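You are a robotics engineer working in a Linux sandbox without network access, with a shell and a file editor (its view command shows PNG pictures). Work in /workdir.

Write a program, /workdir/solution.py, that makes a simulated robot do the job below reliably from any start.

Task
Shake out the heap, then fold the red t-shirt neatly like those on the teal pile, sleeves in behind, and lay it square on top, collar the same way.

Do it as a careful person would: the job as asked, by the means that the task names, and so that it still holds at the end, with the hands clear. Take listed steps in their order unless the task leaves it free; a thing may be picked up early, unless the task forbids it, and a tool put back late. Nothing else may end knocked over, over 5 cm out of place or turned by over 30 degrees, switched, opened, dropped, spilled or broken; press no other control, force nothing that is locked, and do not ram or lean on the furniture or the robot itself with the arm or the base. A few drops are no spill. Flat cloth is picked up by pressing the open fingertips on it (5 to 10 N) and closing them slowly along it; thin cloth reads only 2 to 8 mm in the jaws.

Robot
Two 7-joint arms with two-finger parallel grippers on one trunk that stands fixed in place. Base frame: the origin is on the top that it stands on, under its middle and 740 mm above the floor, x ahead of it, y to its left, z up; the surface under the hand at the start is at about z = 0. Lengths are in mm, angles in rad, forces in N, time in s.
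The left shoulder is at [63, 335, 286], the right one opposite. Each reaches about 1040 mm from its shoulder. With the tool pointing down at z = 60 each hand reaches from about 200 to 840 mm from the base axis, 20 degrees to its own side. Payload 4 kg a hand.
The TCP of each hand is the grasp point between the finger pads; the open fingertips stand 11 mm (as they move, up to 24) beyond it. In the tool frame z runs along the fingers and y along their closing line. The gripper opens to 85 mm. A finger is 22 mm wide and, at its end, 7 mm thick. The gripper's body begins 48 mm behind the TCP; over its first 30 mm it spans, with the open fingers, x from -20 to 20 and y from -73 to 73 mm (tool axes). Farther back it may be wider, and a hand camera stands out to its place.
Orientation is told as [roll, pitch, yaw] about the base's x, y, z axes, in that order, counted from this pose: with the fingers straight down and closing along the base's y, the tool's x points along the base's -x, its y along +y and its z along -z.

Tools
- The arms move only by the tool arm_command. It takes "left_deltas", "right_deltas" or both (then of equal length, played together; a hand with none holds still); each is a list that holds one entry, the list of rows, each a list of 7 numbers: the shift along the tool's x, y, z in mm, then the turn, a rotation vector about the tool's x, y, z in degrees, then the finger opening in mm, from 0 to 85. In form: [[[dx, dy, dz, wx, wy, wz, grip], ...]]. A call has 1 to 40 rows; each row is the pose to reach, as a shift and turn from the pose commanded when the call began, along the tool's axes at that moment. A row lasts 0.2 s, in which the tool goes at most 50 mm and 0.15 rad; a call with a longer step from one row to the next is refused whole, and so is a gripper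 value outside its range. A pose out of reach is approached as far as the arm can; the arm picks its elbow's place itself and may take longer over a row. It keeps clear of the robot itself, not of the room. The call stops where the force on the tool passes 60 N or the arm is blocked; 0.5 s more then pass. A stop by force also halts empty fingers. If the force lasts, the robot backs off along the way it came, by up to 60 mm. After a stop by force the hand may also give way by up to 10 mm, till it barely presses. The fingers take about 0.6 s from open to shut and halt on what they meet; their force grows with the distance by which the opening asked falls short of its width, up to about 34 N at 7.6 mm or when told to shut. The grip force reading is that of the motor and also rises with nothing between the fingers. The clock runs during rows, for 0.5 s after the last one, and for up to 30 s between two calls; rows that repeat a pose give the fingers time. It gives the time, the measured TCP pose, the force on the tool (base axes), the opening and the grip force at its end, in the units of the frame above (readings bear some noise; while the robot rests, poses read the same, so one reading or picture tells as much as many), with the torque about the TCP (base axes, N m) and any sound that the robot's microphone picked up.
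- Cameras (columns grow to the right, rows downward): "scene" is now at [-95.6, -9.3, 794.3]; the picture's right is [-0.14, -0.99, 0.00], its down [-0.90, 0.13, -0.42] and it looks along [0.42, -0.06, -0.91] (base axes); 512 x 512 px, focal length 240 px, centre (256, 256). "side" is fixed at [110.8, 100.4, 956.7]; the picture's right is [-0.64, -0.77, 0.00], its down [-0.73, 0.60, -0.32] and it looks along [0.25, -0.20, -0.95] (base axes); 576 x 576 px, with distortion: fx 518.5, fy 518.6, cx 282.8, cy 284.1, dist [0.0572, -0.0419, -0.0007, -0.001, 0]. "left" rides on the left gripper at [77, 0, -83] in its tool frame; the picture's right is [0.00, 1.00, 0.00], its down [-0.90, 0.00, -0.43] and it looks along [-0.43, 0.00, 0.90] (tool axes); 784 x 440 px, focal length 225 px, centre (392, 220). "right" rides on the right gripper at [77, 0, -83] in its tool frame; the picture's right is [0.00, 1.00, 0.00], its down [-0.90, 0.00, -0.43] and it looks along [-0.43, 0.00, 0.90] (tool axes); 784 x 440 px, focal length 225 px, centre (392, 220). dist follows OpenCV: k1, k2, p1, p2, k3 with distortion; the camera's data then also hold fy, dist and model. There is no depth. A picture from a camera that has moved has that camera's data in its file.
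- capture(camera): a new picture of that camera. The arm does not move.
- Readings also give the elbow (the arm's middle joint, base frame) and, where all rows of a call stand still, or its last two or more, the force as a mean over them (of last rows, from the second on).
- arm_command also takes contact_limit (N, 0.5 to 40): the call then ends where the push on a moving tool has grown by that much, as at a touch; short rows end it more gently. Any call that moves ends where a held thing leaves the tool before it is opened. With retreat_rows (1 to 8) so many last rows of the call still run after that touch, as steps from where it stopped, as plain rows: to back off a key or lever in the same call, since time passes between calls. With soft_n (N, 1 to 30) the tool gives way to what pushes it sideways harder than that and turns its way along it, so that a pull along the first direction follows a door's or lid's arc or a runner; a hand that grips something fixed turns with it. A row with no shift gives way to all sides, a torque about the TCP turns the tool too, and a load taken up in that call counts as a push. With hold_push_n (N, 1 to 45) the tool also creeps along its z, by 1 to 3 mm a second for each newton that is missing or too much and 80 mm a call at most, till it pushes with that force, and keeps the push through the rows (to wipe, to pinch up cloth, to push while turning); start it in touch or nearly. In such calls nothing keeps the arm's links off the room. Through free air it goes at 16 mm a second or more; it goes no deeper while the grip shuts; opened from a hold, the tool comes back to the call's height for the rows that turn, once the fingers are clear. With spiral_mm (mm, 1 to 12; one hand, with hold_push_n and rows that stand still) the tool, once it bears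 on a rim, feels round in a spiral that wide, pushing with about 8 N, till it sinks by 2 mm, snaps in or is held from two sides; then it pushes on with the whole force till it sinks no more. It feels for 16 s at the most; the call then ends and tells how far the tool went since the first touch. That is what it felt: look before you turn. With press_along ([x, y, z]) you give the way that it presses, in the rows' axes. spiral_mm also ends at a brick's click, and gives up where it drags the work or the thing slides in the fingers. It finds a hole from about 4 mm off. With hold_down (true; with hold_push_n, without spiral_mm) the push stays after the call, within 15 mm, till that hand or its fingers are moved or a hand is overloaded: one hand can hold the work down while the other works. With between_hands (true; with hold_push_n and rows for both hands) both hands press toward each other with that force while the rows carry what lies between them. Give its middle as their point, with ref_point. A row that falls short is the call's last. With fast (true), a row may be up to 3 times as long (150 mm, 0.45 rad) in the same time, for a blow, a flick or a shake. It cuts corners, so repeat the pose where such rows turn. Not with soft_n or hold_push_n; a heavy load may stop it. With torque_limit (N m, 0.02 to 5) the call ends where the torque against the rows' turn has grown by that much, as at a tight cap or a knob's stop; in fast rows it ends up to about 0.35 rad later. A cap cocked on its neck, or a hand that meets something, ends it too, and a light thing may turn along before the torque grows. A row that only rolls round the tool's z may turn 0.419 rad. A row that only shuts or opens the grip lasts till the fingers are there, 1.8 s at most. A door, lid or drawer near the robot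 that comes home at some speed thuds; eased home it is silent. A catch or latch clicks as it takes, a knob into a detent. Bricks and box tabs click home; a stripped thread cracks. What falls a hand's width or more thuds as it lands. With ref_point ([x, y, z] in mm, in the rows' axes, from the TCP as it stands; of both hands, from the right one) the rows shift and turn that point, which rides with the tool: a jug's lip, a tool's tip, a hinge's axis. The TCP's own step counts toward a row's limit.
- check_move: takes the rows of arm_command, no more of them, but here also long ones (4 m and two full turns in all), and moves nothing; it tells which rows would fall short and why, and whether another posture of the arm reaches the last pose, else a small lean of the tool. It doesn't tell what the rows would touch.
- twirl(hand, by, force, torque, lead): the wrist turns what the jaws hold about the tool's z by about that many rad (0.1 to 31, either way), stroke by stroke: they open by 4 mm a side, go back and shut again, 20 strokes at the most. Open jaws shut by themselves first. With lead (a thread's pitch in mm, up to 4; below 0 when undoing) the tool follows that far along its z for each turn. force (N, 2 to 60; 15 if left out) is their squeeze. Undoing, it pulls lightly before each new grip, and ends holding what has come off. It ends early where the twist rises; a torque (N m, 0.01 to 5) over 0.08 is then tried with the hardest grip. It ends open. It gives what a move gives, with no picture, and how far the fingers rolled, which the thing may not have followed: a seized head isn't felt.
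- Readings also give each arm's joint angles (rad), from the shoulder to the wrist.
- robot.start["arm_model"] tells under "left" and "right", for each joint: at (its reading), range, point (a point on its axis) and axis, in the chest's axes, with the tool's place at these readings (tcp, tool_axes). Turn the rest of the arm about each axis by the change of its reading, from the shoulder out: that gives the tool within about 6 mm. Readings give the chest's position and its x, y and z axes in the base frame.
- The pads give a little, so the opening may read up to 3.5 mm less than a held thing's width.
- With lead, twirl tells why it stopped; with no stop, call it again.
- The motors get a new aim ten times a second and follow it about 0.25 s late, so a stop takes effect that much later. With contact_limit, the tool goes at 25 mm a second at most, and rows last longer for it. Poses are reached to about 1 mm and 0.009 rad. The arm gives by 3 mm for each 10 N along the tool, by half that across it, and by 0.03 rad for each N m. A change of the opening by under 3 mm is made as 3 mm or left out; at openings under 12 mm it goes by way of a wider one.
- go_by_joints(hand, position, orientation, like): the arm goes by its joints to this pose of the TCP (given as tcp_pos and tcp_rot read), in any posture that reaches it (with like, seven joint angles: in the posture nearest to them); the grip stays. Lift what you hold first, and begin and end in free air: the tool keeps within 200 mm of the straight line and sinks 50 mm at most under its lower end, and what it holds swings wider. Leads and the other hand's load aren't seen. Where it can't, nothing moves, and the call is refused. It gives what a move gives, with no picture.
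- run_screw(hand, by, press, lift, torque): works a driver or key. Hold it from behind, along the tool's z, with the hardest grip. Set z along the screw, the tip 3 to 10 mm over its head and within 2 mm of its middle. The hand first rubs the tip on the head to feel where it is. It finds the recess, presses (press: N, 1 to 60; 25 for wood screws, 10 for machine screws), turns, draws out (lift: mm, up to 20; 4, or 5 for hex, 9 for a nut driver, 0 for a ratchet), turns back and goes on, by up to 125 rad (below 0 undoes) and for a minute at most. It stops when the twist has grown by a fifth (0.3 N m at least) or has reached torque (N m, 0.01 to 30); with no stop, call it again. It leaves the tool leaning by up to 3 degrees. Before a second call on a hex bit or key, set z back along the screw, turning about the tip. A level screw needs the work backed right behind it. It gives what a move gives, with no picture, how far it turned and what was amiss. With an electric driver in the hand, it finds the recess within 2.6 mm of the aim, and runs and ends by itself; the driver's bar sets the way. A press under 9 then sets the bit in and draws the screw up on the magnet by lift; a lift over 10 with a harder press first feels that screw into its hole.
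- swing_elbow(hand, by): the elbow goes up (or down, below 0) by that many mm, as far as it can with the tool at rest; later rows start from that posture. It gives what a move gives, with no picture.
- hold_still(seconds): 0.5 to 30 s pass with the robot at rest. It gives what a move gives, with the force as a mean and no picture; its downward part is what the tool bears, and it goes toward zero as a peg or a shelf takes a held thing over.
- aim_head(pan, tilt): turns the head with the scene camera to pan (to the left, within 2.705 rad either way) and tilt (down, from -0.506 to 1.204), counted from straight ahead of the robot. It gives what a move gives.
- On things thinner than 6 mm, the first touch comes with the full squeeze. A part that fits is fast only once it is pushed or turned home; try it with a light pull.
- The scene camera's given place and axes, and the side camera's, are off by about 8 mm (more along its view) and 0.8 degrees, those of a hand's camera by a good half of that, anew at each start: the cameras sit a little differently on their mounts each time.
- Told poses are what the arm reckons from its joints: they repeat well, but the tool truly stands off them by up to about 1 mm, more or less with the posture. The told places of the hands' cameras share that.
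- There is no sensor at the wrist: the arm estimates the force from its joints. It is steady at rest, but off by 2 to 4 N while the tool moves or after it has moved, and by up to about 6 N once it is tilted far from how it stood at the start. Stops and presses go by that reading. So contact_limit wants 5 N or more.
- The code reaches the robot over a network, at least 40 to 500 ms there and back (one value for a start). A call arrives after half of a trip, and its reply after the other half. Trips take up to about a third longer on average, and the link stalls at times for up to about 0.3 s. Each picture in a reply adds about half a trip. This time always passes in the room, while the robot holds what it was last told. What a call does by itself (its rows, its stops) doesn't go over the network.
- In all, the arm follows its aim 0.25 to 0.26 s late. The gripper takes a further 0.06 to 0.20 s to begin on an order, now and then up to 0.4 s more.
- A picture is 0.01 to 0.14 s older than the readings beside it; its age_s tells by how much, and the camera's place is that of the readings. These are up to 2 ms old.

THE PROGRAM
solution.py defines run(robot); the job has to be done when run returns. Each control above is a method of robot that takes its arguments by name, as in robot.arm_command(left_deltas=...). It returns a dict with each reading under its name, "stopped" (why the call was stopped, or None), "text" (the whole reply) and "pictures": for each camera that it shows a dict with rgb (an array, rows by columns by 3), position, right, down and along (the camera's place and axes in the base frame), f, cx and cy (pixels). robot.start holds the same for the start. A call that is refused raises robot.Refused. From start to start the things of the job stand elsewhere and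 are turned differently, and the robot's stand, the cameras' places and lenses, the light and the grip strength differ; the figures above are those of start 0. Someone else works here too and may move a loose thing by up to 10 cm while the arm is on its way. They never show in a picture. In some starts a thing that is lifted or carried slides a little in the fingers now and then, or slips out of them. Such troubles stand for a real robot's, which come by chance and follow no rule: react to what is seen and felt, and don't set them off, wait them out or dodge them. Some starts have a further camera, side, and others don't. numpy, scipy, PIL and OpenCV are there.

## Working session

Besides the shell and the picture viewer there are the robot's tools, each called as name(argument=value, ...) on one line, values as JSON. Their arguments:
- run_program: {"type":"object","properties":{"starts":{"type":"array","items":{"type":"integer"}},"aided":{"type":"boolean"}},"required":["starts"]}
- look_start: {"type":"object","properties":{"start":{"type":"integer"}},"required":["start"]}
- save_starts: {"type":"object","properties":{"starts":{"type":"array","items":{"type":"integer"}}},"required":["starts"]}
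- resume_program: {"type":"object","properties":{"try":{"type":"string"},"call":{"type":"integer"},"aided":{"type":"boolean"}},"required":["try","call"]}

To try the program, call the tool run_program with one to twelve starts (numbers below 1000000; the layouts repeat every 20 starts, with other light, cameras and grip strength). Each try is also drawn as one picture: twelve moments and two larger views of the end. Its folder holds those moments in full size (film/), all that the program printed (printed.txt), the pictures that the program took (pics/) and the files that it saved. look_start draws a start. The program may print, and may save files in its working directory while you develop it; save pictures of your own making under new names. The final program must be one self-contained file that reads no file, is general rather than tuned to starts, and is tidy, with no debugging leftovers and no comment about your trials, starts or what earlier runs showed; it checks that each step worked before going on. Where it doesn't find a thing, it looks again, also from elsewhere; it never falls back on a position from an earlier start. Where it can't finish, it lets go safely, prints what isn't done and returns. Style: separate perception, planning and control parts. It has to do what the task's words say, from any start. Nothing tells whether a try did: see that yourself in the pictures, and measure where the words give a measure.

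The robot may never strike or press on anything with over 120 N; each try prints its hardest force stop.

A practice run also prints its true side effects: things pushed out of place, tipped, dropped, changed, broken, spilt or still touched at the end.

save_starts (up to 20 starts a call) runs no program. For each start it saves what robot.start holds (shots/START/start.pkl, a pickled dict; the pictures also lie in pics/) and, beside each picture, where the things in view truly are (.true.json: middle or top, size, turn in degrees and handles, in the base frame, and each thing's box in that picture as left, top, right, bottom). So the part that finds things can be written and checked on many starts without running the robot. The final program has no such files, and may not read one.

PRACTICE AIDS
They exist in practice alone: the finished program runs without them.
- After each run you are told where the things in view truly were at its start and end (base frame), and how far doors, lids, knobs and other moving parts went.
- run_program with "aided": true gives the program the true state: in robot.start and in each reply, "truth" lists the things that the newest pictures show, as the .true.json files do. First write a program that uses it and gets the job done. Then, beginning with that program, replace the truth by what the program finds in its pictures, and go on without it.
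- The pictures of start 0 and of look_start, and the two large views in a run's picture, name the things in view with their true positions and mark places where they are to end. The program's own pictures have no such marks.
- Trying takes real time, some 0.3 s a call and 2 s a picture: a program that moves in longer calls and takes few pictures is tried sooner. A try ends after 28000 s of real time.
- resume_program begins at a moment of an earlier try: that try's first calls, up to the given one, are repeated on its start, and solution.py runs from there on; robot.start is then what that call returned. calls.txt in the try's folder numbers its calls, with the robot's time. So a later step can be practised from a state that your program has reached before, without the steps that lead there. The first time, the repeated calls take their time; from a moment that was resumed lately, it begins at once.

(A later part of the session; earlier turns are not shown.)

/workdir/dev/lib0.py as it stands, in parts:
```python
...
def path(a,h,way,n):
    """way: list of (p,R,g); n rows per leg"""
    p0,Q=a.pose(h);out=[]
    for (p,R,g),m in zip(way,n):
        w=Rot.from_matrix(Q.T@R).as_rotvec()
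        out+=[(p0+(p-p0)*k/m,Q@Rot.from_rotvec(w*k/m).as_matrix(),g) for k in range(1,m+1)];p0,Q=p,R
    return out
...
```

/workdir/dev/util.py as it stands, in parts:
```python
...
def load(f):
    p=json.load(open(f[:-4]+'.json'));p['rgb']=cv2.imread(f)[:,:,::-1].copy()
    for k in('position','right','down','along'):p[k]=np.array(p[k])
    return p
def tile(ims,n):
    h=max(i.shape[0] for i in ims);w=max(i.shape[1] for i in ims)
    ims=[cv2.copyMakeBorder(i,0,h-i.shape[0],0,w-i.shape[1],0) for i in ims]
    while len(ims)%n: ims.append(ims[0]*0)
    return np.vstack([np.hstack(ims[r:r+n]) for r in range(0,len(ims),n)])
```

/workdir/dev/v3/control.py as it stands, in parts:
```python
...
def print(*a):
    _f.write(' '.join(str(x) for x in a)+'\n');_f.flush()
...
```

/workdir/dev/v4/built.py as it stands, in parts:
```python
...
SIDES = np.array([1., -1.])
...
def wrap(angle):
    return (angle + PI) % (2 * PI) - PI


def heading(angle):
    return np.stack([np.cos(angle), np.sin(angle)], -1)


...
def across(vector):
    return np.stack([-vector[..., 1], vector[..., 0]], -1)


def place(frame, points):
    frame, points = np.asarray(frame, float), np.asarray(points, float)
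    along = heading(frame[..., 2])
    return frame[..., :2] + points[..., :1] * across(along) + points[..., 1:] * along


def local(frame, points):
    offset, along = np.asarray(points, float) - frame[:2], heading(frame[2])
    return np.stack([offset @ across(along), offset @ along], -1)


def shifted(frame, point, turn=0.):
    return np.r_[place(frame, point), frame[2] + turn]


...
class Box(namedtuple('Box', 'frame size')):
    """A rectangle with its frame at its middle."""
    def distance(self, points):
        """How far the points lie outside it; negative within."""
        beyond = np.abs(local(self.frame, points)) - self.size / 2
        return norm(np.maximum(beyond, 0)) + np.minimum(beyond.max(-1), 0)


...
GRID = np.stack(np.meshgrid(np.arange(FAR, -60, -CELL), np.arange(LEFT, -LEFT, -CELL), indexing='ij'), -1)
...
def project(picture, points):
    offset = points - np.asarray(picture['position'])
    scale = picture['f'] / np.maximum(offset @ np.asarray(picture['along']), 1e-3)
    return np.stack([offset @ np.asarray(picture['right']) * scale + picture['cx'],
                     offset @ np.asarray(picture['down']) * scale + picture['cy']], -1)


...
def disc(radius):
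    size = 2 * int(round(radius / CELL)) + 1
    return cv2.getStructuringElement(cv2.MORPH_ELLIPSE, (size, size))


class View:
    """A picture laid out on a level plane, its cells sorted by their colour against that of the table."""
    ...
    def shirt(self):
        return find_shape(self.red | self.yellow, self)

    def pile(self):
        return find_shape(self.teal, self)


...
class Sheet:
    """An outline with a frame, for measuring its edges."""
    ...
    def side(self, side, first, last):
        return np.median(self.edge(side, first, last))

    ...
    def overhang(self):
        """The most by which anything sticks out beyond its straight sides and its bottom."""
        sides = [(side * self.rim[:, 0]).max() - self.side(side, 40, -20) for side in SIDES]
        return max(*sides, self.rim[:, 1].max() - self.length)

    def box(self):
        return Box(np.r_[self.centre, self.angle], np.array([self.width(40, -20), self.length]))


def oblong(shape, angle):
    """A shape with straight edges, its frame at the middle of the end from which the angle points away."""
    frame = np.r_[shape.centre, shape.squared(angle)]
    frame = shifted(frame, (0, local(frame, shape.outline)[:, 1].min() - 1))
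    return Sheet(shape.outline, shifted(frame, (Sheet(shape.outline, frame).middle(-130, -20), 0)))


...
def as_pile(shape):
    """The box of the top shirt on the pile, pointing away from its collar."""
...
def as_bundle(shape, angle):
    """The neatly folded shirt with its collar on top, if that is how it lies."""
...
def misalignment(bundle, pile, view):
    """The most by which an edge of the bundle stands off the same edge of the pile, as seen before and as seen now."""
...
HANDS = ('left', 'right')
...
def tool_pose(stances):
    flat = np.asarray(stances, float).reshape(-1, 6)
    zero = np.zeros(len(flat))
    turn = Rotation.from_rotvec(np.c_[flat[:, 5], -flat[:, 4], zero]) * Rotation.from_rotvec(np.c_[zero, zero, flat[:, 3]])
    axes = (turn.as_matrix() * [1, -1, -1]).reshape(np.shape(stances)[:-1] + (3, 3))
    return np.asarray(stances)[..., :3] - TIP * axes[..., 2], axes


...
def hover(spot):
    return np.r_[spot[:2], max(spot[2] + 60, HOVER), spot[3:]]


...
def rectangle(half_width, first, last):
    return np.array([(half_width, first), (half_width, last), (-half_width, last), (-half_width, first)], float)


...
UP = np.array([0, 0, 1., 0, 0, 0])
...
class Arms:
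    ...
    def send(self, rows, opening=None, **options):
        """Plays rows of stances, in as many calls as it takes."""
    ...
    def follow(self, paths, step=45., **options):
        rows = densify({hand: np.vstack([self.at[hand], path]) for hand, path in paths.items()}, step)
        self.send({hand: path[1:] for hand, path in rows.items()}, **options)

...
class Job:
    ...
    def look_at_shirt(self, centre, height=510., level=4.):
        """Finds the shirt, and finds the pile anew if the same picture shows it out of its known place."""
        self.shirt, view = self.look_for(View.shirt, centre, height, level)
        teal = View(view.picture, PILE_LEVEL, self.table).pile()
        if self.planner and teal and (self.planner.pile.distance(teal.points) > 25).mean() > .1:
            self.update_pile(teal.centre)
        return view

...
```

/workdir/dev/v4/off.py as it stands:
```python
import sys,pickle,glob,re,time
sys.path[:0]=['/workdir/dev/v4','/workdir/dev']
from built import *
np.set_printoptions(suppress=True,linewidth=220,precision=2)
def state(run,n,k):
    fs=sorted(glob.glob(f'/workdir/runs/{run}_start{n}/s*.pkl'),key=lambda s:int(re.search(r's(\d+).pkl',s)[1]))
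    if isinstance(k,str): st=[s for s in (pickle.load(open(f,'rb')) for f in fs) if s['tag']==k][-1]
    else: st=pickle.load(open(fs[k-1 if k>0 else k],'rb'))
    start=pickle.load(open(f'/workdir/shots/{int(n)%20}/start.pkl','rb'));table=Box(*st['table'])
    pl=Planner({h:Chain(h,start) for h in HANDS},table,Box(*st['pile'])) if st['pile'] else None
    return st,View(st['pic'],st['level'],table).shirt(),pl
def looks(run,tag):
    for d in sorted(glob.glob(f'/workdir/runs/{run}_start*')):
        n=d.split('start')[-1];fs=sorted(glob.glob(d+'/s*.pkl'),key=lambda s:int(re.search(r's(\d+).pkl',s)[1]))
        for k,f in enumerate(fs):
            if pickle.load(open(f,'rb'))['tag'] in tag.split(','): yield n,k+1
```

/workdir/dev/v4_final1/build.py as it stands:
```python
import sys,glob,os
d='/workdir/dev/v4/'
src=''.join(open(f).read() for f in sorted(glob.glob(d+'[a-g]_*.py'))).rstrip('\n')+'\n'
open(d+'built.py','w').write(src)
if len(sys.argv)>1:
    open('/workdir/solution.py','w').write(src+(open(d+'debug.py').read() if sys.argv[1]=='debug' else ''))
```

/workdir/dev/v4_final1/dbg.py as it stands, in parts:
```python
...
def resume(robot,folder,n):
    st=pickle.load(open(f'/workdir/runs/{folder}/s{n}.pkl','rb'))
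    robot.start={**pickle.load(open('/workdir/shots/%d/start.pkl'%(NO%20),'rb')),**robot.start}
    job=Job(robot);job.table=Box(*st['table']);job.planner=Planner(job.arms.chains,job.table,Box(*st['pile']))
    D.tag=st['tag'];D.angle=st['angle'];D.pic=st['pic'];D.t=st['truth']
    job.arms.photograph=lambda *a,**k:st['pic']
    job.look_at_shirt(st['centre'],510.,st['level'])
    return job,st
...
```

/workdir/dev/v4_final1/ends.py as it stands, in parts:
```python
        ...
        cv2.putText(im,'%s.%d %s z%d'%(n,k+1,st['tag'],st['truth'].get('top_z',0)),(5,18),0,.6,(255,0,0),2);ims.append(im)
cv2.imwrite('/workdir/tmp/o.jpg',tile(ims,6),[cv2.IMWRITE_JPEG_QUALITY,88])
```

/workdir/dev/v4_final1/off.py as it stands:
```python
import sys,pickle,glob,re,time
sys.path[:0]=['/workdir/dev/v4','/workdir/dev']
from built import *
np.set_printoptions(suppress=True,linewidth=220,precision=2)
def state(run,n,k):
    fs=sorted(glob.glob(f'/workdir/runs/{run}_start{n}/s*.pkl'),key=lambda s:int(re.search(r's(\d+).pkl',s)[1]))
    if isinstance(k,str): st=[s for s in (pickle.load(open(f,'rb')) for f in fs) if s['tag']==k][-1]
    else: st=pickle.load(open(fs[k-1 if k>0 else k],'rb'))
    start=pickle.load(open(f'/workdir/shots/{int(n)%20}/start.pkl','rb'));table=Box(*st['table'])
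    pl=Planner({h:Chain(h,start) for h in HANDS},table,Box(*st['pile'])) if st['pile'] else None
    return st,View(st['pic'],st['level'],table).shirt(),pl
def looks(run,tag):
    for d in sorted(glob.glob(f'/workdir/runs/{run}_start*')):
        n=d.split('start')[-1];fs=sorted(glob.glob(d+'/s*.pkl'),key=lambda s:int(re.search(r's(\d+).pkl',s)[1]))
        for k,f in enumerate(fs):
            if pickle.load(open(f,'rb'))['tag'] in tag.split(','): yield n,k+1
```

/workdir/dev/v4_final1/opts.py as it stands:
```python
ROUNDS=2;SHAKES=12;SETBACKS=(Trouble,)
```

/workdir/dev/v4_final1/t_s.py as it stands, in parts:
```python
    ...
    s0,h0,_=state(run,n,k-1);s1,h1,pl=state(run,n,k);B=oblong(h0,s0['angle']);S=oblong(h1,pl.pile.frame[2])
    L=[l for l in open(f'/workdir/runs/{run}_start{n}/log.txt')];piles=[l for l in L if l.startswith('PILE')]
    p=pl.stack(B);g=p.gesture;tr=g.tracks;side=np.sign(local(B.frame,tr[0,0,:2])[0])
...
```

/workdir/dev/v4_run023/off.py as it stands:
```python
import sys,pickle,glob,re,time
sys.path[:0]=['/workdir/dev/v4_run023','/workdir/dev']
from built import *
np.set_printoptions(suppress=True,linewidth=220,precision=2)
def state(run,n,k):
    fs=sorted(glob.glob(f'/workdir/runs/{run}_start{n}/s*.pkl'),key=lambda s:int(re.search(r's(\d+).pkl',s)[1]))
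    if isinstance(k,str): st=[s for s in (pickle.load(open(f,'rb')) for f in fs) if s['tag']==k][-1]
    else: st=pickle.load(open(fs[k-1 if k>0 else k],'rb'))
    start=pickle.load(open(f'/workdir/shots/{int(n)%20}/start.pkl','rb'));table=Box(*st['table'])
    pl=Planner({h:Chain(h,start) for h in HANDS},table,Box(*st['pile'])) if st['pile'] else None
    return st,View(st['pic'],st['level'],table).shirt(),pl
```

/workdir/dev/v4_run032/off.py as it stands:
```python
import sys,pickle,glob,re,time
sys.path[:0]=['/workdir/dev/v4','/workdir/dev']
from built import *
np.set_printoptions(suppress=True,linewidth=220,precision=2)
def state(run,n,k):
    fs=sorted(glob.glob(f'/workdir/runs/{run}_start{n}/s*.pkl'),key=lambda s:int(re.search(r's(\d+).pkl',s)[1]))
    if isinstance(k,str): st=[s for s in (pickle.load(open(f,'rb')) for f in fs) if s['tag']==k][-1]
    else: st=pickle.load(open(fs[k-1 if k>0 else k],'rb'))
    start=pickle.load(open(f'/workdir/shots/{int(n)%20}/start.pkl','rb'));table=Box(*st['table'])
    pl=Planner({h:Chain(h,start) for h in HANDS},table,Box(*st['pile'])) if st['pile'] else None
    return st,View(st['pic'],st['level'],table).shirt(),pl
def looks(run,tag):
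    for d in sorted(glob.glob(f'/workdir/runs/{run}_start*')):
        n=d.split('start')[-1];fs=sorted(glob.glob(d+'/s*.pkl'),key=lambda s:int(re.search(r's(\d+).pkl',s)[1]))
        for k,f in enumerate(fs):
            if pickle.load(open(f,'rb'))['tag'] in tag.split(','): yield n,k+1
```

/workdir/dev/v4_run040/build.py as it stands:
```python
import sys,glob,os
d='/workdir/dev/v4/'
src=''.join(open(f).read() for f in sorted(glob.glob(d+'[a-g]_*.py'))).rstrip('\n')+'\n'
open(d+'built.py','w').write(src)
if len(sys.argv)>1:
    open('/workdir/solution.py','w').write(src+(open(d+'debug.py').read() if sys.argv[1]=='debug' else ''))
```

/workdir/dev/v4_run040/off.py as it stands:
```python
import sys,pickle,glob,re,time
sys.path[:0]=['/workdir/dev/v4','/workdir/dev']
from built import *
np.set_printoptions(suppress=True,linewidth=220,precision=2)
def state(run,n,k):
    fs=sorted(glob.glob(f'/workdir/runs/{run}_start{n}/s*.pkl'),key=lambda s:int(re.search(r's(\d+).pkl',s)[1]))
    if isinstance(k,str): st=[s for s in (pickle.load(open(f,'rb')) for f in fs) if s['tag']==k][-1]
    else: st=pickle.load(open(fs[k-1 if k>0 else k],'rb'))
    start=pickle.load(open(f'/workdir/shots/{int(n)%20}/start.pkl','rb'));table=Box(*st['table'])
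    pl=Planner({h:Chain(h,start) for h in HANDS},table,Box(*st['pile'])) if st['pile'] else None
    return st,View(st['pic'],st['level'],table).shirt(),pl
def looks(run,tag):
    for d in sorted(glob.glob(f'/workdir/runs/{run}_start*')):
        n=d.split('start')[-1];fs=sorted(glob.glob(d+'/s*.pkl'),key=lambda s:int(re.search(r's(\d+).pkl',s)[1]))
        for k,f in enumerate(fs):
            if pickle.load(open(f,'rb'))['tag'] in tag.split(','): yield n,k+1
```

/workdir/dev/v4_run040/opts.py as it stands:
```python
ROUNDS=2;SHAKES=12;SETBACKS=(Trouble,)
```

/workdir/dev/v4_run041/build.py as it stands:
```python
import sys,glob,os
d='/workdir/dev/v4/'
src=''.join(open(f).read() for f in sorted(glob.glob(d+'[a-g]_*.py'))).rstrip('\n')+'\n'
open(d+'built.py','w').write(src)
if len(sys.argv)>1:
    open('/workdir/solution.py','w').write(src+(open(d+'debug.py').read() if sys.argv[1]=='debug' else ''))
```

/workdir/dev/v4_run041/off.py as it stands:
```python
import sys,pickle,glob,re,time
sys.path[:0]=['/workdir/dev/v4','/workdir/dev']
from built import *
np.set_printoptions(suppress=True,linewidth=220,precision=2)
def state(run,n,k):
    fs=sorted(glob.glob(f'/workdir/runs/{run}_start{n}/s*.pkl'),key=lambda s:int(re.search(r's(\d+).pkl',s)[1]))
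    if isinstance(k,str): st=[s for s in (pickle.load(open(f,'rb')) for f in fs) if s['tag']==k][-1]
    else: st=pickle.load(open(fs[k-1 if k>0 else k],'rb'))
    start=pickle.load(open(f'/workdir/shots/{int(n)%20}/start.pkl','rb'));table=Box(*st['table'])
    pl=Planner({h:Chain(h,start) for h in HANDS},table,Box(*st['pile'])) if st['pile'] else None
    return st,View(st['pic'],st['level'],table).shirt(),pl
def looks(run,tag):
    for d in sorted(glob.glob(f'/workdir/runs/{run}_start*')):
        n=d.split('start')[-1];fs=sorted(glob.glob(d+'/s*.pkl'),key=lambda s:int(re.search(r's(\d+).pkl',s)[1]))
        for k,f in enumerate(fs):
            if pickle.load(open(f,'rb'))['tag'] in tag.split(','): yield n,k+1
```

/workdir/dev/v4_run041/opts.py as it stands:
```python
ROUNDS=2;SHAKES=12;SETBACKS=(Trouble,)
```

```bash
cd /workdir/dev/v4; cat > verify.py <<'EOF'
import sys;sys.path[:0]=['/workdir/dev/v4','/workdir/dev']
from util import *
from built import *
import json
np.set_printoptions(suppress=True,precision=0)
run=sys.argv[1];T=eval(open(f'/workdir/tmp/true{run}.txt').read());ims=[]
for n,(x,y,yaw,red,neck) in T.items():
    f=sorted(glob.glob(f'/workdir/runs/{run}_start{n}/pics/*.png'))[-1];pic=json.load(open(f[:-3]+'json'));pic['rgb']=cv2.imread(f)[:,:,::-1].copy()
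    fr=np.array([x,y,np.radians(yaw-90)]);tab=Box(np.array([x,y,0]),np.array([500.,500]))
    sh=View(pic,57.,tab).shirt();S=oblong(sh,fr[2]);b=S.box();P=Sheet(sh.outline,shifted(fr,(0,-114.5)))
    edges=np.array([P.side(1,40,-20)-94.5,P.side(-1,40,-20)-94.5,-P.rim[:,1].min(),P.length-229])
    cs=np.array(list(itertools.product((-.5,.5),repeat=2)));cor=np.abs(local(fr,place(b.frame,cs*b.size))-cs*[189,229]).max()
    print(n,'size',b.size,'edges out(+)/in(-)',edges,'worst corner %.0f'%cor,'turn %.0f deg'%np.degrees(wrap(S.angle-fr[2])),'sticks out %.0f'%S.overhang(),'| true middle',local(fr,red),'true neck',local(fr,neck))
    I,J=np.meshgrid(np.arange(-160,160,.7),np.arange(-160,160,.7),indexing='ij');G=place(fr,np.dstack([J,I]))
    im=cv2.remap(pic['rgb'],(project(pic,np.dstack([G,np.full(I.shape,57.)]))-.5).astype(np.float32),None,cv2.INTER_CUBIC)[:,:,::-1].copy()
    c=int(160/.7);w,l=int(94.5/.7),int(114.5/.7);cv2.rectangle(im,(c-w,c-l),(c+w,c+l),(255,255,0),1)
    cv2.putText(im,str(n),(5,25),0,.9,(255,0,0),2);ims.append(im)
cv2.imwrite('/workdir/tmp/o.jpg',tile(ims,4),[cv2.IMWRITE_JPEG_QUALITY,88])
EOF
cat > /workdir/tmp/true042.txt <<'EOF'
{201:(294,-364,-111,(290,-347),(387,-389)),202:(449,-286,-29,(448,-294),(503,-191)),203:(334,429,110,(339,433),(229,393)),204:(335,443,99,(339,445),(228,420)),
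207:(338,387,118,(358,376),(249,333)),208:(463,-319,-25,(455,-330),(517,-239)),209:(494,-416,-34,(481,-418),(565,-334)),213:(294,-428,-97,(277,-421),(389,-438)),
214:(347,347,64,(356,337),(260,392)),215:(334,412,97,(337,418),(227,409)),216:(352,387,107,(362,393),(243,361)),219:(365,360,70,(378,353),(278,409))}
EOF
rm -f /workdir/tmp/o.jpg; python3 verify.py 042
```

```text
201 size [186. 217.] edges out(+)/in(-) [-14.  10.  -6.  -6.] worst corner 15 turn -0 deg sticks out 4 | true middle [-14.  10.] true neck [-10. -96.]
202 size [184. 224.] edges out(+)/in(-) [-3. -2. -0. -4.] worst corner 7 turn 2 deg sticks out 7 | true middle [3. 7.] true neck [   1. -109.]
203 size [183. 232.] edges out(+)/in(-) [-3. -2.  3. -3.] worst corner 11 turn -3 deg sticks out 3 | true middle [2. 6.] true neck [   2. -111.]
204 size [192. 224.] edges out(+)/in(-) [ 5. -2. -5. -1.] worst corner 5 turn 0 deg sticks out 5 | true middle [1. 4.] true neck [  -6. -109.]
207 size [188. 227.] edges out(+)/in(-) [-22.  22. -11.   9.] worst corner 29 turn -3 deg sticks out 4 | true middle [-19.  12.] true neck [  -6. -104.]
208 size [175. 226.] edges out(+)/in(-) [-17.   2.  -5.  -0.] worst corner 21 turn -2 deg sticks out 7 | true middle [-3. 13.] true neck [ 15. -95.]
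209 size [187. 219.] edges out(+)/in(-) [-14.  12. -13.  -2.] worst corner 19 turn -2 deg sticks out 2 | true middle [-10.   9.] true neck [  13. -108.]
213 size [176. 216.] edges out(+)/in(-) [-12.  -0. -17.   5.] worst corner 20 turn 1 deg sticks out 4 | true middle [-5. 18.] true neck [ -2. -96.]
214 size [171. 211.] edges out(+)/in(-) [-15.  -3. -21.   3.] worst corner 21 turn -0 deg sticks out 2 | true middle [-5. 12.] true neck [  2. -98.]
215 size [191. 213.] edges out(+)/in(-) [10. -7. -7. -9.] worst corner 11 turn -1 deg sticks out 3 | true middle [6. 4.] true neck [  10. -107.]
216 size [170. 229.] edges out(+)/in(-) [-11.  -8.   3.  -3.] worst corner 14 turn 1 deg sticks out 5 | true middle [ 3. 11.] true neck [   7. -112.]
219 size [186. 217.] edges out(+)/in(-) [ -1.  -1. -13.  -0.] worst corner 14 turn -2 deg sticks out 2 | true middle [-2. 15.] true neck [ 16. -99.]
```

View /workdir/tmp/o.jpg

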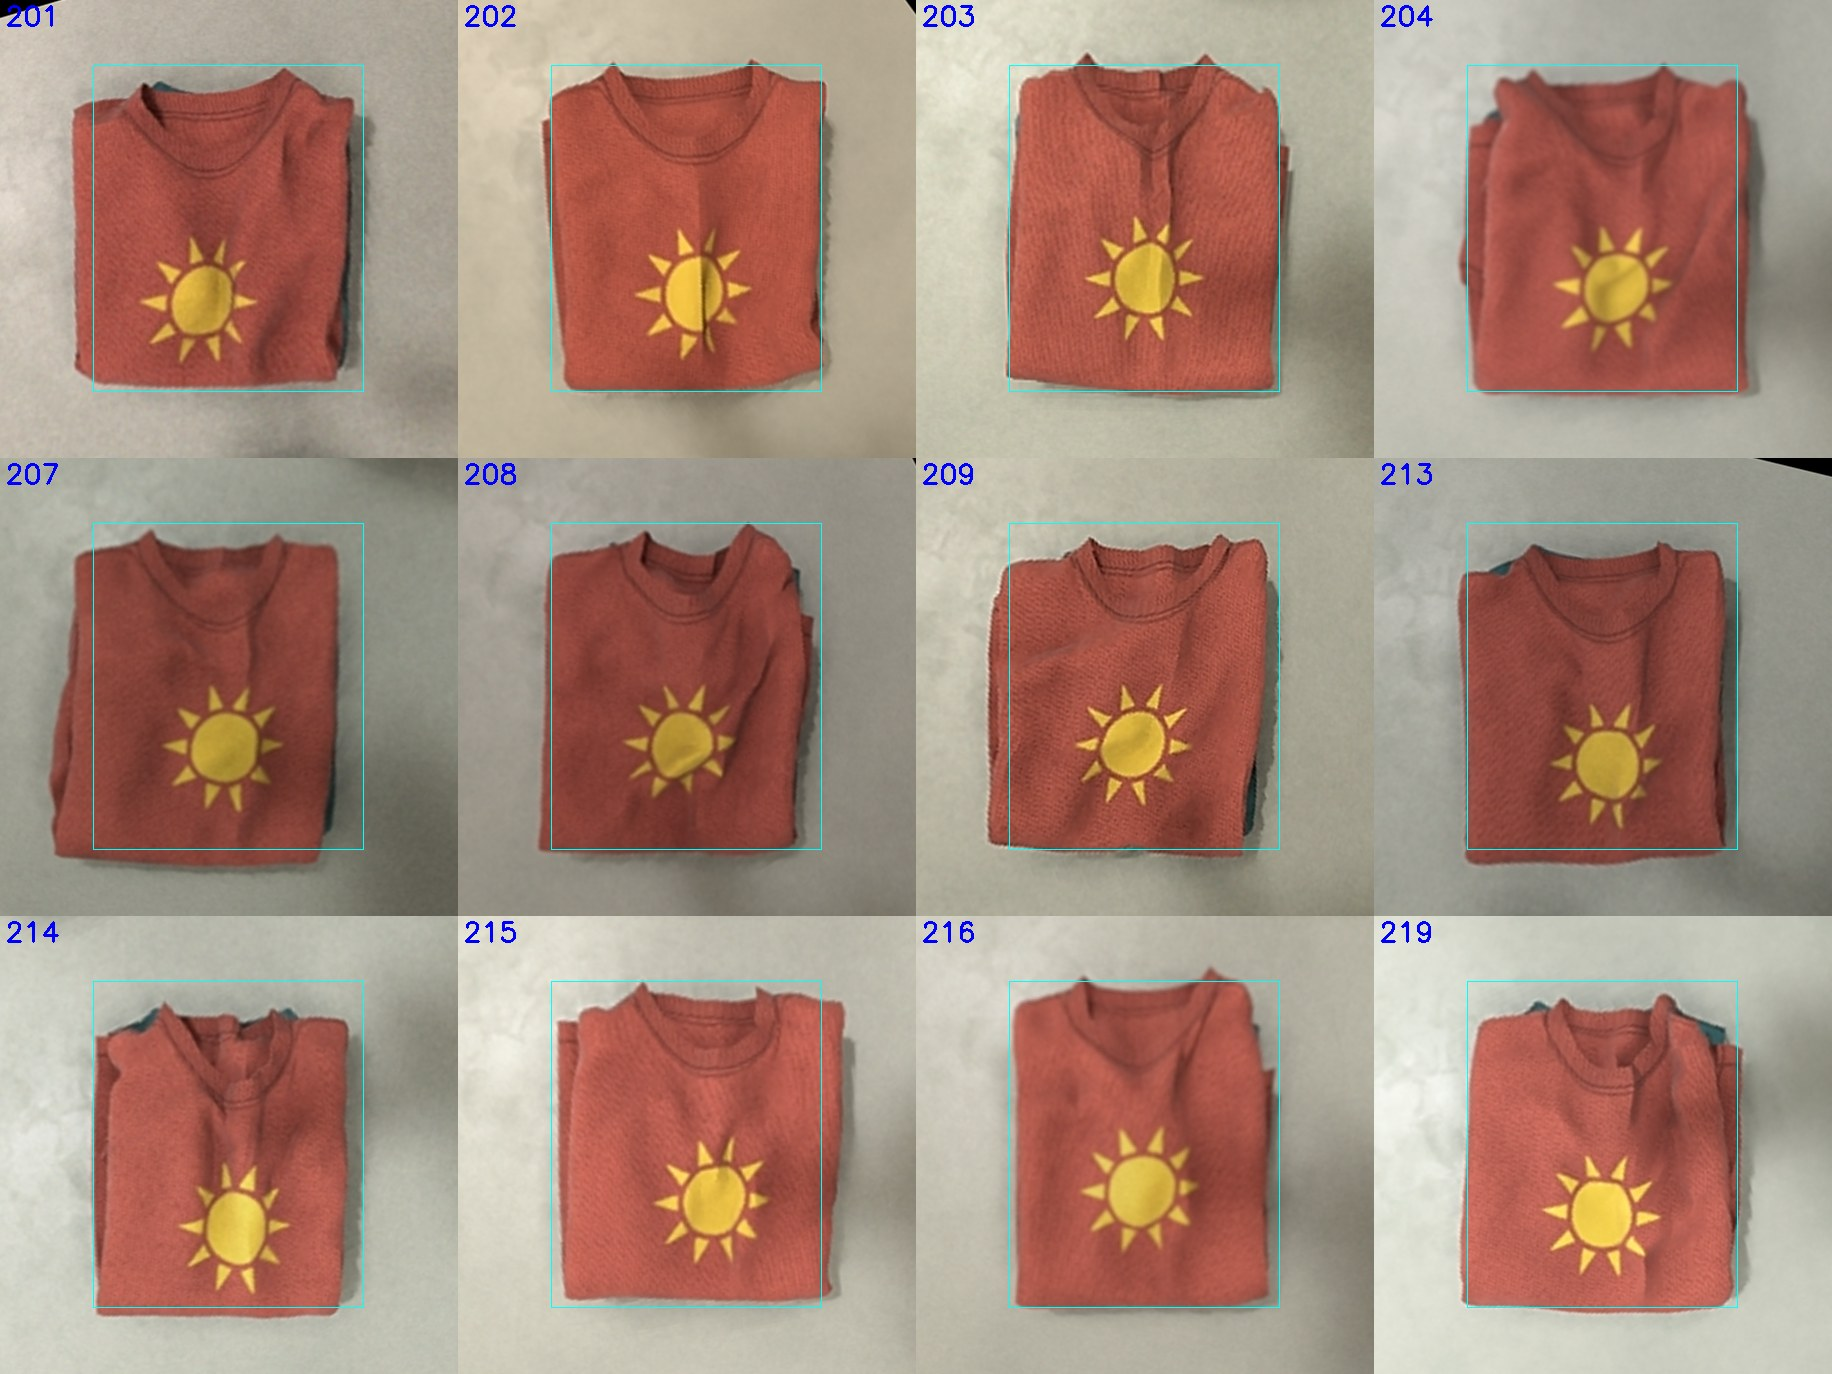

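```bash
cd /workdir/dev/v4; cat > t_mis.py <<'EOF'
from off import *
import json,cv2
cs=np.array(list(itertools.product((-.5,.5),repeat=2)))
def row(name,view,pile,x,y,yaw,x0=None):
    sh=view.shirt();S=oblong(sh,pile.frame[2]);b=S.box();fr=np.array([x,y,np.radians(yaw-90)]);P=Sheet(sh.outline,shifted(fr,(0,-114.5)))
    edges=np.array([P.side(1,40,-20)-94.5,P.side(-1,40,-20)-94.5,-P.rim[:,1].min(),P.length-229])
    cor=np.abs(local(fr,place(b.frame,cs*b.size))-cs*[189,229]).max()
    o=[np.abs(local(pile.frame,place(b.frame,cs*b.size))-cs*(pile.size+g)).max() for g in (6,10,14)]
    teal=GRID[cv2.morphologyEx(view.teal.astype(np.uint8),cv2.MORPH_OPEN,disc(4))>0];teal=teal[pile.distance(teal)<60]
    show=np.sort(b.distance(teal))[:-10].max(initial=-9)
    teal=GRID[cv2.morphologyEx(view.teal.astype(np.uint8),cv2.MORPH_OPEN,disc(2))>0];teal=teal[pile.distance(teal)<60]
    show2=np.sort(b.distance(teal))[:-10].max(initial=-9)
    print('%-10s true edges %-22s corner %2.0f | mine %s showing %2.0f %2.0f | teal-vs-seen %s size %s'%(name,edges.round(),cor,np.round(o),show,show2,local(pile.frame,[x,y]).round(),pile.size.round()))
for run in ('040','041'):
  for n,k in looks(run,'stack'):
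    st,sh,pl=state(run,n,k);L=[l for l in open(f'/workdir/runs/{run}_start{n}/log.txt')]
    i=[j for j,l in enumerate(L) if l.startswith(f'LOOK s{k} ')][0];c=eval(L[i].split('teal')[1])
    m=[l for l in L[i:] if l.startswith('MISAL')];yaw=float(m[0].split()[-1]) if m and L.index(m[0])<i+6 else np.degrees(pl.pile.frame[2])+90
    row(f'{n}.{k}',View(st['pic'],57.,pl.table),pl.pile,c[0],c[1],yaw)
for n,(x,y,yaw,red,neck) in eval(open('/workdir/tmp/true042.txt').read()).items():
    F=sorted(glob.glob(f'/workdir/runs/042_start{n}/pics/*.png'));tab=Box(np.array([x,y,0]),np.array([500.,500]))
    def pic(f): p=json.load(open(f[:-3]+'json'));p['rgb']=cv2.imread(f)[:,:,::-1].copy();return p
    row(str(n),View(pic(F[-1]),57.,tab),as_pile(View(pic(F[-2]),30.,tab).pile()),x,y,yaw)
EOF
python3 t_mis.py; grep -A14 'GESTURE stack' /workdir/runs/041_start{71,88,78}/log.txt | grep -E 'perform|GEST' | cut -c1-190
```

```text
120.8      true edges [-18.   8. -15.   8.]  corner 22 | mine [16. 18. 20.] showing -9 -9 | teal-vs-seen [ 4. -7.] size [180. 222.]
41.11      true edges [-15.   6. -20.  19.]  corner 23 | mine [17. 15. 15.] showing -9 -9 | teal-vs-seen [ 4. -9.] size [177. 217.]
42.8       true edges [-11.  -1.  -3.   3.]  corner 23 | mine [16. 14. 16.] showing -9 -9 | teal-vs-seen [ 3. -1.] size [170. 209.]
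43.10      true edges [-2.  1. -5. -5.]      corner 10 | mine [ 9.  9. 11.] showing -9 -9 | teal-vs-seen [ 2. -0.] size [175. 216.]
44.8       true edges [  4. -13. -20.   7.]  corner 22 | mine [11. 13. 15.] showing -9 -4 | teal-vs-seen [-3. -6.] size [177. 218.]
47.8       true edges [ 5. -6.  1. -1.]      corner  5 | mine [11.  9. 11.] showing -9 -9 | teal-vs-seen [4. 1.] size [178. 221.]
48.8       true edges [  9. -16. -26.  18.]  corner 53 | mine [45. 47. 49.] showing 14 14 | teal-vs-seen [-10.  -3.] size [172. 213.]
48.22      true edges [  4. -10. -33.  22.]  corner 45 | mine [36. 38. 40.] showing 13 13 | teal-vs-seen [-8. -6.] size [173. 212.]
49.12      true edges [-10.   3. -25.  22.]  corner 50 | mine [41. 43. 45.] showing 11 13 | teal-vs-seen [ 2. -5.] size [174. 213.]
49.24      true edges [ -5.   5. -18.  17.]  corner 31 | mine [29. 27. 28.] showing  1  1 | teal-vs-seen [ 2. -4.] size [175. 214.]
53.8       true edges [ -3. -11.  -5.  -1.]  corner 12 | mine [7. 7. 9.] showing -9 -9 | teal-vs-seen [-2.  0.] size [172. 211.]
57.8       true edges [-13.  10.   1.  -8.]  corner 14 | mine [9. 7. 8.] showing -9 -9 | teal-vs-seen [11. -0.] size [173. 212.]
62.12      true edges [-19.  10.   6. -14.]  corner 32 | mine [21. 22. 24.] showing -9 -9 | teal-vs-seen [7. 7.] size [172. 212.]
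62.21      true edges [-26.  13.   8. -20.]  corner 26 | mine [13. 15. 17.] showing -9 -9 | teal-vs-seen [14.  5.] size [174. 212.]
65.8       true edges [ 11. -18.  -8.  -4.]  corner 25 | mine [22. 21. 23.] showing -9  8 | teal-vs-seen [-0. -1.] size [170. 210.]
66.8       true edges [  6. -17. -14.   5.]  corner 20 | mine [13. 15. 17.] showing -9  3 | teal-vs-seen [-1. -6.] size [172. 211.]
68.11      true edges [-12.  -4.  -2. -12.]  corner 18 | mine [14. 16. 18.] showing -9 -9 | teal-vs-seen [2. 2.] size [171. 210.]
69.11      true edges [ 10. -11. -11.  12.]  corner 22 | mine [17. 19. 21.] showing -9 -3 | teal-vs-seen [-2. -4.] size [180. 221.]
70.12      true edges [-13.   5.  -5.  -1.]  corner 22 | mine [14. 16. 18.] showing -9 -9 | teal-vs-seen [3. 1.] size [175. 216.]
71.8       true edges [  6. -10.  -6.  -6.]  corner 15 | mine [12. 11. 13.] showing -9 -9 | teal-vs-seen [-2. -4.] size [173. 213.]
72.8       true edges [  1.  -6.   2. -14.]  corner 17 | mine [12. 12. 14.] showing -9 -9 | teal-vs-seen [-0.  2.] size [171. 211.]
78.8       true edges [  6.  -3. -13.  -2.]  corner 18 | mine [11. 13. 15.] showing -9 -9 | teal-vs-seen [-1. -4.] size [177. 218.]
88.8       true edges [  6. -23.  -9.   9.]  corner 27 | mine [16. 18. 20.] showing -9 -9 | teal-vs-seen [-5. -2.] size [172. 212.]
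89.13      true edges [-14.  10.  -8.  -5.]  corner 16 | mine [6. 6. 8.] showing -9 -9 | teal-vs-seen [11. -4.] size [173. 212.]
91.14      true edges [-16.  15.   0. -11.]  corner 25 | mine [16. 14. 16.] showing -9  2 | teal-vs-seen [ 7. -1.] size [177. 218.]
201        true edges [-14.  10.  -6.  -6.]  corner 15 | mine [ 9. 11. 13.] showing -9 -9 | teal-vs-seen [14. -1.] size [178. 218.]
202        true edges [-3. -2. -0. -4.]      corner  7 | mine [5. 7. 9.] showing -9 -9 | teal-vs-seen [ 3. -1.] size [178. 219.]
203        true edges [-3. -2.  3. -3.]      corner 11 | mine [15. 13. 14.] showing -9 -9 | teal-vs-seen [ 4. -1.] size [176. 217.]
204        true edges [ 5. -2. -5. -1.]      corner  5 | mine [ 8. 10. 12.] showing -9 -9 | teal-vs-seen [-1. -7.] size [179. 220.]
207        true edges [-22.  22. -11.   9.]  corner 29 | mine [ 9.  8. 10.] showing -9 -9 | teal-vs-seen [22. -6.] size [177. 218.]
208        true edges [-17.   2.  -5.  -0.]  corner 21 | mine [ 7.  9. 11.] showing -9 -9 | teal-vs-seen [ 8. -1.] size [173. 213.]
209        true edges [-14.  12. -13.  -2.]  corner 19 | mine [8. 7. 9.] showing -9 -9 | teal-vs-seen [11. -6.] size [175. 216.]
213        true edges [-12.  -0. -17.   5.]  corner 20 | mine [15. 17. 19.] showing -9 -9 | teal-vs-seen [ 9. -2.] size [173. 214.]
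214        true edges [-15.  -3. -21.   3.]  corner 21 | mine [10. 12. 14.] showing -9 -9 | teal-vs-seen [ 4. -7.] size [174. 215.]
215        true edges [10. -7. -7. -9.]      corner 11 | mine [14. 14. 16.] showing -9 -9 | teal-vs-seen [-2. -3.] size [176. 218.]
216        true edges [-11.  -8.   3.  -3.]  corner 14 | mine [10.  9. 11.] showing -9 -9 | teal-vs-seen [3. 1.] size [172. 211.]
219        true edges [ -1.  -1. -13.  -0.]  corner 14 | mine [13. 11. 10.] showing -9 -9 | teal-vs-seen [ 8. -3.] size [174. 214.]
/workdir/runs/041_start71/log.txt:GESTURE stack #97 lr cost 61 motion 35 grips [[472.0, -20.0], [385.0, 65.0]] to [ 440. -310.] -123
/workdir/runs/041_start71/log.txt-  #104 arm/perform cpu 0.0 real 157 clk 313.9  l [402, -194, 134] F[-2, -1, 0] w6.8 r [316, -296, 137] F[-1, 0, -1] w7.2
/workdir/runs/041_start71/log.txt-  #105 arm/perform cpu 0.0 real 56 clk 316.9  l [533, -299, 78] F[-2, 0, 2] w6.8 r [450, -404, 79] F[-1, 2, 1] w7.2
/workdir/runs/041_start71/log.txt-  #106 arm/perform cpu 0.0 real 26 clk 318.5  l [534, -299, 77] F[0, -1, 1] w52.8 r [450, -405, 78] F[-1, 0, -1] w52.0
/workdir/runs/041_start71/log.txt-  #107 arm/perform cpu 0.0 real 16 clk 320.4  l [534, -299, 173] F[-1, -2, -1] w52.4 r [454, -408, 180] F[-1, -2, 0] w52.0
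/workdir/runs/041_start88/log.txt:GESTURE stack #99 rl cost 51 motion 19 grips [[539.0, -93.0], [424.0, -91.0]] to [ 464. -322.] -116
/workdir/runs/041_start88/log.txt-  #107 arm/perform cpu 0.0 real 135 clk 385.0  l [476, -410, 77] F[-4, 3, 6] w6.5 r [546, -321, 75] F[-2, -1, 3] w9.1
/workdir/runs/041_start88/log.txt-  #108 arm/perform cpu 0.0 real 54 clk 388.2  l [476, -409, 78] F[-1, 0, 1] w52.4 r [546, -320, 75] F[-1, 1, 0] w52.1
/workdir/runs/041_start88/log.txt-  #109 arm/perform cpu 0.0 real 20 clk 390.5  l [478, -409, 168] F[0, 0, 0] w52.4 r [550, -323, 177] F[1, 2, 0] w51.7
/workdir/runs/041_start78/log.txt:GESTURE stack #96 rl cost 10 motion 7 grips [[300.0, 20.0], [416.0, 51.0]] to [350. 388.] 18
/workdir/runs/041_start78/log.txt-  #103 arm/perform cpu 0.0 real 120 clk 328.8  l [404, 477, 78] F[-1, -2, 3] w6.1 r [288, 434, 80] F[0, -1, 4] w6.8
/workdir/runs/041_start78/log.txt-  #104 arm/perform cpu 0.0 real 29 clk 330.4  l [404, 477, 78] F[0, -1, 1] w51.5 r [285, 434, 79] F[-2, -1, 3] w52.6
/workdir/runs/041_start78/log.txt-  #105 arm/perform cpu 0.0 real 21 clk 332.2  l [402, 480, 178] F[1, 0, -1] w51.5 r [286, 436, 176] F[-1, 1, -3] w51.8
```

```bash
cd /workdir/dev/v4; cat > t_mis2.py <<'EOF'
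from off import *
import json,cv2
R=[]
def row(name,view,pile,x,y,yaw,red):
    sh=view.shirt();S=oblong(sh,pile.frame[2]);fr=np.array([x,y,np.radians(yaw-90)]);P=Sheet(sh.outline,shifted(fr,(0,-114.5)))
    teal=GRID[view.teal];teal=teal[pile.distance(teal)<60];T=local(S.frame,teal);o=[]
    for side in SIDES:
        m=(T[:,0]*side>0)&(T[:,1]>50)&(T[:,1]<S.length-20);o.append(m.sum()*4/(S.length-70))
    R.append((local(fr,red)[0],name,P.side(1,40,-20)-94.5,P.side(-1,40,-20)-94.5,*o,local(pile.frame,S.box().frame[:2])[0],local(pile.frame,[x,y])[0],local(fr,red)[1]))
for run in ('040','041'):
  for n,k in looks(run,'stack'):
    st,sh,pl=state(run,n,k);L=[l for l in open(f'/workdir/runs/{run}_start{n}/log.txt')]
    i=[j for j,l in enumerate(L) if l.startswith(f'LOOK s{k} ')][0];c=eval(L[i].split('teal')[1])
    m=[l for l in L[i:] if l.startswith('MISAL')];yaw=float(m[0].split()[-1]) if m and L.index(m[0])<i+6 else np.degrees(pl.pile.frame[2])+90
    row(f'{n}.{k}',View(st['pic'],57.,pl.table),pl.pile,c[0],c[1],yaw,st['truth']['centre'][:2])
for n,(x,y,yaw,red,neck) in eval(open('/workdir/tmp/true042.txt').read()).items():
    F=sorted(glob.glob(f'/workdir/runs/042_start{n}/pics/*.png'));tab=Box(np.array([x,y,0]),np.array([500.,500]))
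    def pic(f): p=json.load(open(f[:-3]+'json'));p['rgb']=cv2.imread(f)[:,:,::-1].copy();return p
    row(str(n),View(pic(F[-1]),57.,tab),as_pile(View(pic(F[-2]),30.,tab).pile()),x,y,yaw,red)
for r in sorted(R): print('true mid %4.0f  %-7s lead %4.0f trail %4.0f | strip lead %4.1f trail %4.1f | seen off %4.0f teal %4.0f | along %3.0f'%r)
EOF
python3 t_mis2.py
```

```text
true mid  -19  207     lead  -22 trail   22 | strip lead  0.0 trail  0.0 | seen off   -1 teal   22 | along  12
true mid  -15  62.21   lead  -26 trail   13 | strip lead  0.6 trail  0.0 | seen off   -5 teal   14 | along  -5
true mid  -14  201     lead  -14 trail   10 | strip lead  0.0 trail  0.0 | seen off    1 teal   14 | along  10
true mid  -13  91.14   lead  -16 trail   15 | strip lead  1.3 trail  0.0 | seen off  -10 teal    7 | along   2
true mid  -10  57.8    lead  -13 trail   10 | strip lead  0.0 trail  0.0 | seen off   -0 teal   11 | along  10
true mid  -10  209     lead  -14 trail   12 | strip lead  0.1 trail  0.0 | seen off   -3 teal   11 | along   9
true mid   -7  70.12   lead  -13 trail    5 | strip lead  0.0 trail  0.0 | seen off   -7 teal    3 | along  15
true mid   -7  120.8   lead  -18 trail    8 | strip lead  0.0 trail  0.0 | seen off   -9 teal    4 | along  12
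true mid   -6  62.12   lead  -19 trail   10 | strip lead  0.0 trail  0.0 | seen off  -10 teal    7 | along  -1
true mid   -6  43.10   lead   -2 trail    1 | strip lead  0.0 trail  0.0 | seen off    0 teal    2 | along  10
true mid   -5  89.13   lead  -14 trail   10 | strip lead  0.0 trail  0.0 | seen off   -2 teal   11 | along   7
true mid   -5  214     lead  -15 trail   -3 | strip lead  0.0 trail  0.0 | seen off   -3 teal    4 | along  12
true mid   -5  213     lead  -12 trail   -0 | strip lead  0.0 trail  0.0 | seen off    2 teal    9 | along  18
true mid   -5  49.12   lead  -10 trail    3 | strip lead  0.2 trail  0.0 | seen off   -6 teal    2 | along  47
true mid   -3  41.11   lead  -15 trail    6 | strip lead  0.0 trail  0.0 | seen off   -7 teal    4 | along  23
true mid   -3  44.8    lead    4 trail  -13 | strip lead  0.0 trail  0.0 | seen off    6 teal   -3 | along  16
true mid   -3  208     lead  -17 trail    2 | strip lead  0.0 trail  0.0 | seen off   -1 teal    8 | along  13
true mid   -2  219     lead   -1 trail   -1 | strip lead  0.0 trail  0.0 | seen off    8 teal    8 | along  15
true mid   -1  42.8    lead  -11 trail   -1 | strip lead  0.0 trail  0.0 | seen off   -3 teal    3 | along  20
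true mid   -1  48.22   lead    4 trail  -10 | strip lead  0.0 trail  0.0 | seen off   -2 teal   -8 | along  34
true mid   -0  49.24   lead   -5 trail    5 | strip lead  0.0 trail  0.0 | seen off   -3 teal    2 | along  36
true mid    1  204     lead    5 trail   -2 | strip lead  0.0 trail  0.0 | seen off    1 teal   -1 | along   4
true mid    2  68.11   lead  -12 trail   -4 | strip lead  0.0 trail  0.0 | seen off   -1 teal    2 | along   5
true mid    2  203     lead   -3 trail   -2 | strip lead  0.0 trail  0.0 | seen off    4 teal    4 | along   6
true mid    3  48.8    lead    9 trail  -16 | strip lead  0.0 trail  0.0 | seen off   -3 teal  -10 | along  35
true mid    3  216     lead  -11 trail   -8 | strip lead  0.0 trail  0.0 | seen off    0 teal    3 | along  11
true mid    3  202     lead   -3 trail   -2 | strip lead  0.0 trail  0.0 | seen off    2 teal    3 | along   7
true mid    3  53.8    lead   -3 trail  -11 | strip lead  0.0 trail  0.0 | seen off    1 teal   -2 | along  15
true mid    4  78.8    lead    6 trail   -3 | strip lead  0.0 trail  0.0 | seen off    2 teal   -1 | along   9
true mid    4  72.8    lead    1 trail   -6 | strip lead  0.0 trail  0.0 | seen off    3 teal   -0 | along   2
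true mid    6  215     lead   10 trail   -7 | strip lead  0.0 trail  0.0 | seen off    7 teal   -2 | along   4
true mid    7  47.8    lead    5 trail   -6 | strip lead  0.0 trail  0.0 | seen off    8 teal    4 | along  10
true mid    7  88.8    lead    6 trail  -23 | strip lead  0.0 trail  0.2 | seen off    8 teal   -5 | along  19
true mid    7  71.8    lead    6 trail  -10 | strip lead  0.0 trail  0.0 | seen off    5 teal   -2 | along   6
true mid    8  66.8    lead    6 trail  -17 | strip lead  0.0 trail  0.1 | seen off   10 teal   -1 | along  16
true mid   12  69.11   lead   10 trail  -11 | strip lead  0.0 trail  0.0 | seen off    7 teal   -2 | along  20
true mid   14  65.8    lead   11 trail  -18 | strip lead  0.0 trail  0.8 | seen off   15 teal   -0 | along  12
```

```bash
cd /workdir/dev/v4; tail -9 /workdir/runs/041_start88/calls.txt | cut -c1-120; cat > opts_release.py <<'EOF'
def pop():
    import fcntl
    with open('/workdir/tmp/queue.txt','r+') as f:
        fcntl.flock(f,fcntl.LOCK_EX);L=f.read().strip().split('\n');f.seek(0);f.truncate();f.write('\n'.join(L[1:]))
    log('VARIANT',L[0]);return eval('dict(%s)'%L[0])
def main(robot):
    P=pop();job,st=resume(robot,P['run'],P['s']);pl=job.planner;A=job.arms
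    pile=Box(*pickle.load(open('/workdir/runs/%s/s%d.pkl'%(P['run'],P['s']+1),'rb'))['pile'])
    out=np.r_[across(heading(pile.frame[2])),0,0,0,0];base={h:A.at[h].copy() for h in HANDS}
    for call in P['calls']:
        A.send({h:np.array([base[h]+out*o+UP*z for o,z,g in call]) for h in HANDS},[g for o,z,g in call])
    back={h:A.at[h]-np.r_[40*tool_pose(A.at[h])[1][:,2],0,0,0]*P.get('back',1) for h in HANDS}
    A.follow({h:[back[h],hover(back[h])] for h in HANDS},25)
    D.tag='stack';D.angle=pile.frame[2];pl.pile=pile
    view=job.look_at_shirt(pile.frame[:2],440.,57.);b=as_bundle(job.shirt,pile.frame[2]);b and misalignment(b,pile,view)
EOF
cp opts.py opts_full.py; cp opts_release.py opts.py; python3 build.py debug
cat > /workdir/tmp/queue.txt <<'EOF'
run='041_start88',s=7,calls=[[(7,0,23),(14,0,38),(21,0,52),(21,0,52)]]
run='041_start88',s=7,calls=[[(0,0,28),(0,0,28)]]
run='041_start88',s=7,calls=[[(0,0,52),(0,0,52)],[(10,0,52),(20,0,52),(30,3,52)]]
run='041_start88',s=7,calls=[[(0,6,0),(0,12,0),(0,12,52),(0,12,52)]]
EOF
```

```text
106 376.4 s arm_command
107 385.0 s arm_command
108 388.2 s arm_command
109 390.5 s arm_command
110 394.9 s go_by_joints
111 399.5 s go_by_joints
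112 401.7 s go_by_joints
113 403.9 s arm_command
114 404.3 s capture
```

resume_program(try="041_start88", call=107, aided=true)

```text
start 88: the program ran to its end; ended at 401 s after 6 calls; force stops 0; side effects: none; picture: runs/043_start88/film.png
truly, at the start (base frame, mm): small red t-shirt middle [258.0, 102.0, 33.0], its own corners (two of the hem, then the upper outer ends) [[308.0, 158.0, 2.0], [268.0, 111.0, 2.0], [156.0, 146.0, 1.0], [345.0, 91.0, 1.0]], the middle of its top edge [189.0, 52.0, 9.0], 19% lying open; folded teal t-shirt middle [459.0, -317.0, 31.0], turned -26.0 degrees; folded teal t-shirt middle [453.0, -315.0, 10.0], turned -29.0 degrees
truly, at the end (base frame, mm): small red t-shirt middle [459.0, -339.0, 54.0], its own corners (two of the hem, then the upper outer ends) [[464.0, -264.0, 50.0], [531.0, -307.0, 49.0], [468.0, -270.0, 60.0], [389.0, -282.0, 53.0]], the middle of its top edge [506.0, -229.0, 43.0], 29% lying open; folded teal t-shirt middle [460.0, -318.0, 31.0], turned -26.0 degrees; folded teal t-shirt middle [453.0, -315.0, 10.0], turned -28.0 degrees
```

resume_program(try="041_start88", call=107, aided=true)

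```text
start 88: the program ran to its end; ended at 405 s after 8 calls; force stops 0; side effects: none; picture: runs/044_start88/film.png
truly, at the start (base frame, mm): small red t-shirt middle [258.0, 102.0, 33.0], its own corners (two of the hem, then the upper outer ends) [[308.0, 158.0, 2.0], [268.0, 111.0, 2.0], [156.0, 146.0, 1.0], [345.0, 91.0, 1.0]], the middle of its top edge [189.0, 52.0, 9.0], 19% lying open; folded teal t-shirt middle [459.0, -317.0, 31.0], turned -26.0 degrees; folded teal t-shirt middle [453.0, -315.0, 10.0], turned -29.0 degrees
truly, at the end (base frame, mm): small red t-shirt middle [458.0, -338.0, 54.0], its own corners (two of the hem, then the upper outer ends) [[464.0, -264.0, 50.0], [529.0, -306.0, 49.0], [467.0, -270.0, 60.0], [388.0, -282.0, 53.0]], the middle of its top edge [505.0, -228.0, 43.0], 29% lying open; folded teal t-shirt middle [460.0, -318.0, 31.0], turned -26.0 degrees; folded teal t-shirt middle [453.0, -315.0, 10.0], turned -28.0 degrees
```

resume_program(try="041_start88", call=107, aided=true)

```text
start 88: the program ran to its end; ended at 404 s after 7 calls; force stops 0; side effects: none; picture: runs/045_start88/film.png
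truly, at the start (base frame, mm): small red t-shirt middle [258.0, 102.0, 33.0], its own corners (two of the hem, then the upper outer ends) [[308.0, 158.0, 2.0], [268.0, 111.0, 2.0], [156.0, 146.0, 1.0], [345.0, 91.0, 1.0]], the middle of its top edge [189.0, 52.0, 9.0], 19% lying open; folded teal t-shirt middle [459.0, -317.0, 31.0], turned -26.0 degrees; folded teal t-shirt middle [453.0, -315.0, 10.0], turned -29.0 degrees
truly, at the end (base frame, mm): small red t-shirt middle [463.0, -344.0, 54.0], its own corners (two of the hem, then the upper outer ends) [[466.0, -268.0, 50.0], [533.0, -310.0, 49.0], [469.0, -275.0, 59.0], [390.0, -287.0, 53.0]], the middle of its top edge [507.0, -232.0, 43.0], 29% lying open; folded teal t-shirt middle [460.0, -318.0, 31.0], turned -25.0 degrees; folded teal t-shirt middle [453.0, -315.0, 10.0], turned -28.0 degrees
```

resume_program(try="041_start88", call=107, aided=true)

```text
start 88: the program ran to its end; ended at 402 s after 6 calls; force stops 0; side effects: none; picture: runs/046_start88/film.png
truly, at the start (base frame, mm): small red t-shirt middle [258.0, 102.0, 33.0], its own corners (two of the hem, then the upper outer ends) [[308.0, 158.0, 2.0], [268.0, 111.0, 2.0], [156.0, 146.0, 1.0], [345.0, 91.0, 1.0]], the middle of its top edge [189.0, 52.0, 9.0], 19% lying open; folded teal t-shirt middle [459.0, -317.0, 31.0], turned -26.0 degrees; folded teal t-shirt middle [453.0, -315.0, 10.0], turned -29.0 degrees
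truly, at the end (base frame, mm): small red t-shirt middle [462.0, -340.0, 54.0], its own corners (two of the hem, then the upper outer ends) [[469.0, -266.0, 50.0], [535.0, -308.0, 49.0], [472.0, -272.0, 60.0], [393.0, -282.0, 53.0]], the middle of its top edge [510.0, -230.0, 43.0], 29% lying open; folded teal t-shirt middle [460.0, -318.0, 31.0], turned -26.0 degrees; folded teal t-shirt middle [453.0, -315.0, 10.0], turned -28.0 degrees
```

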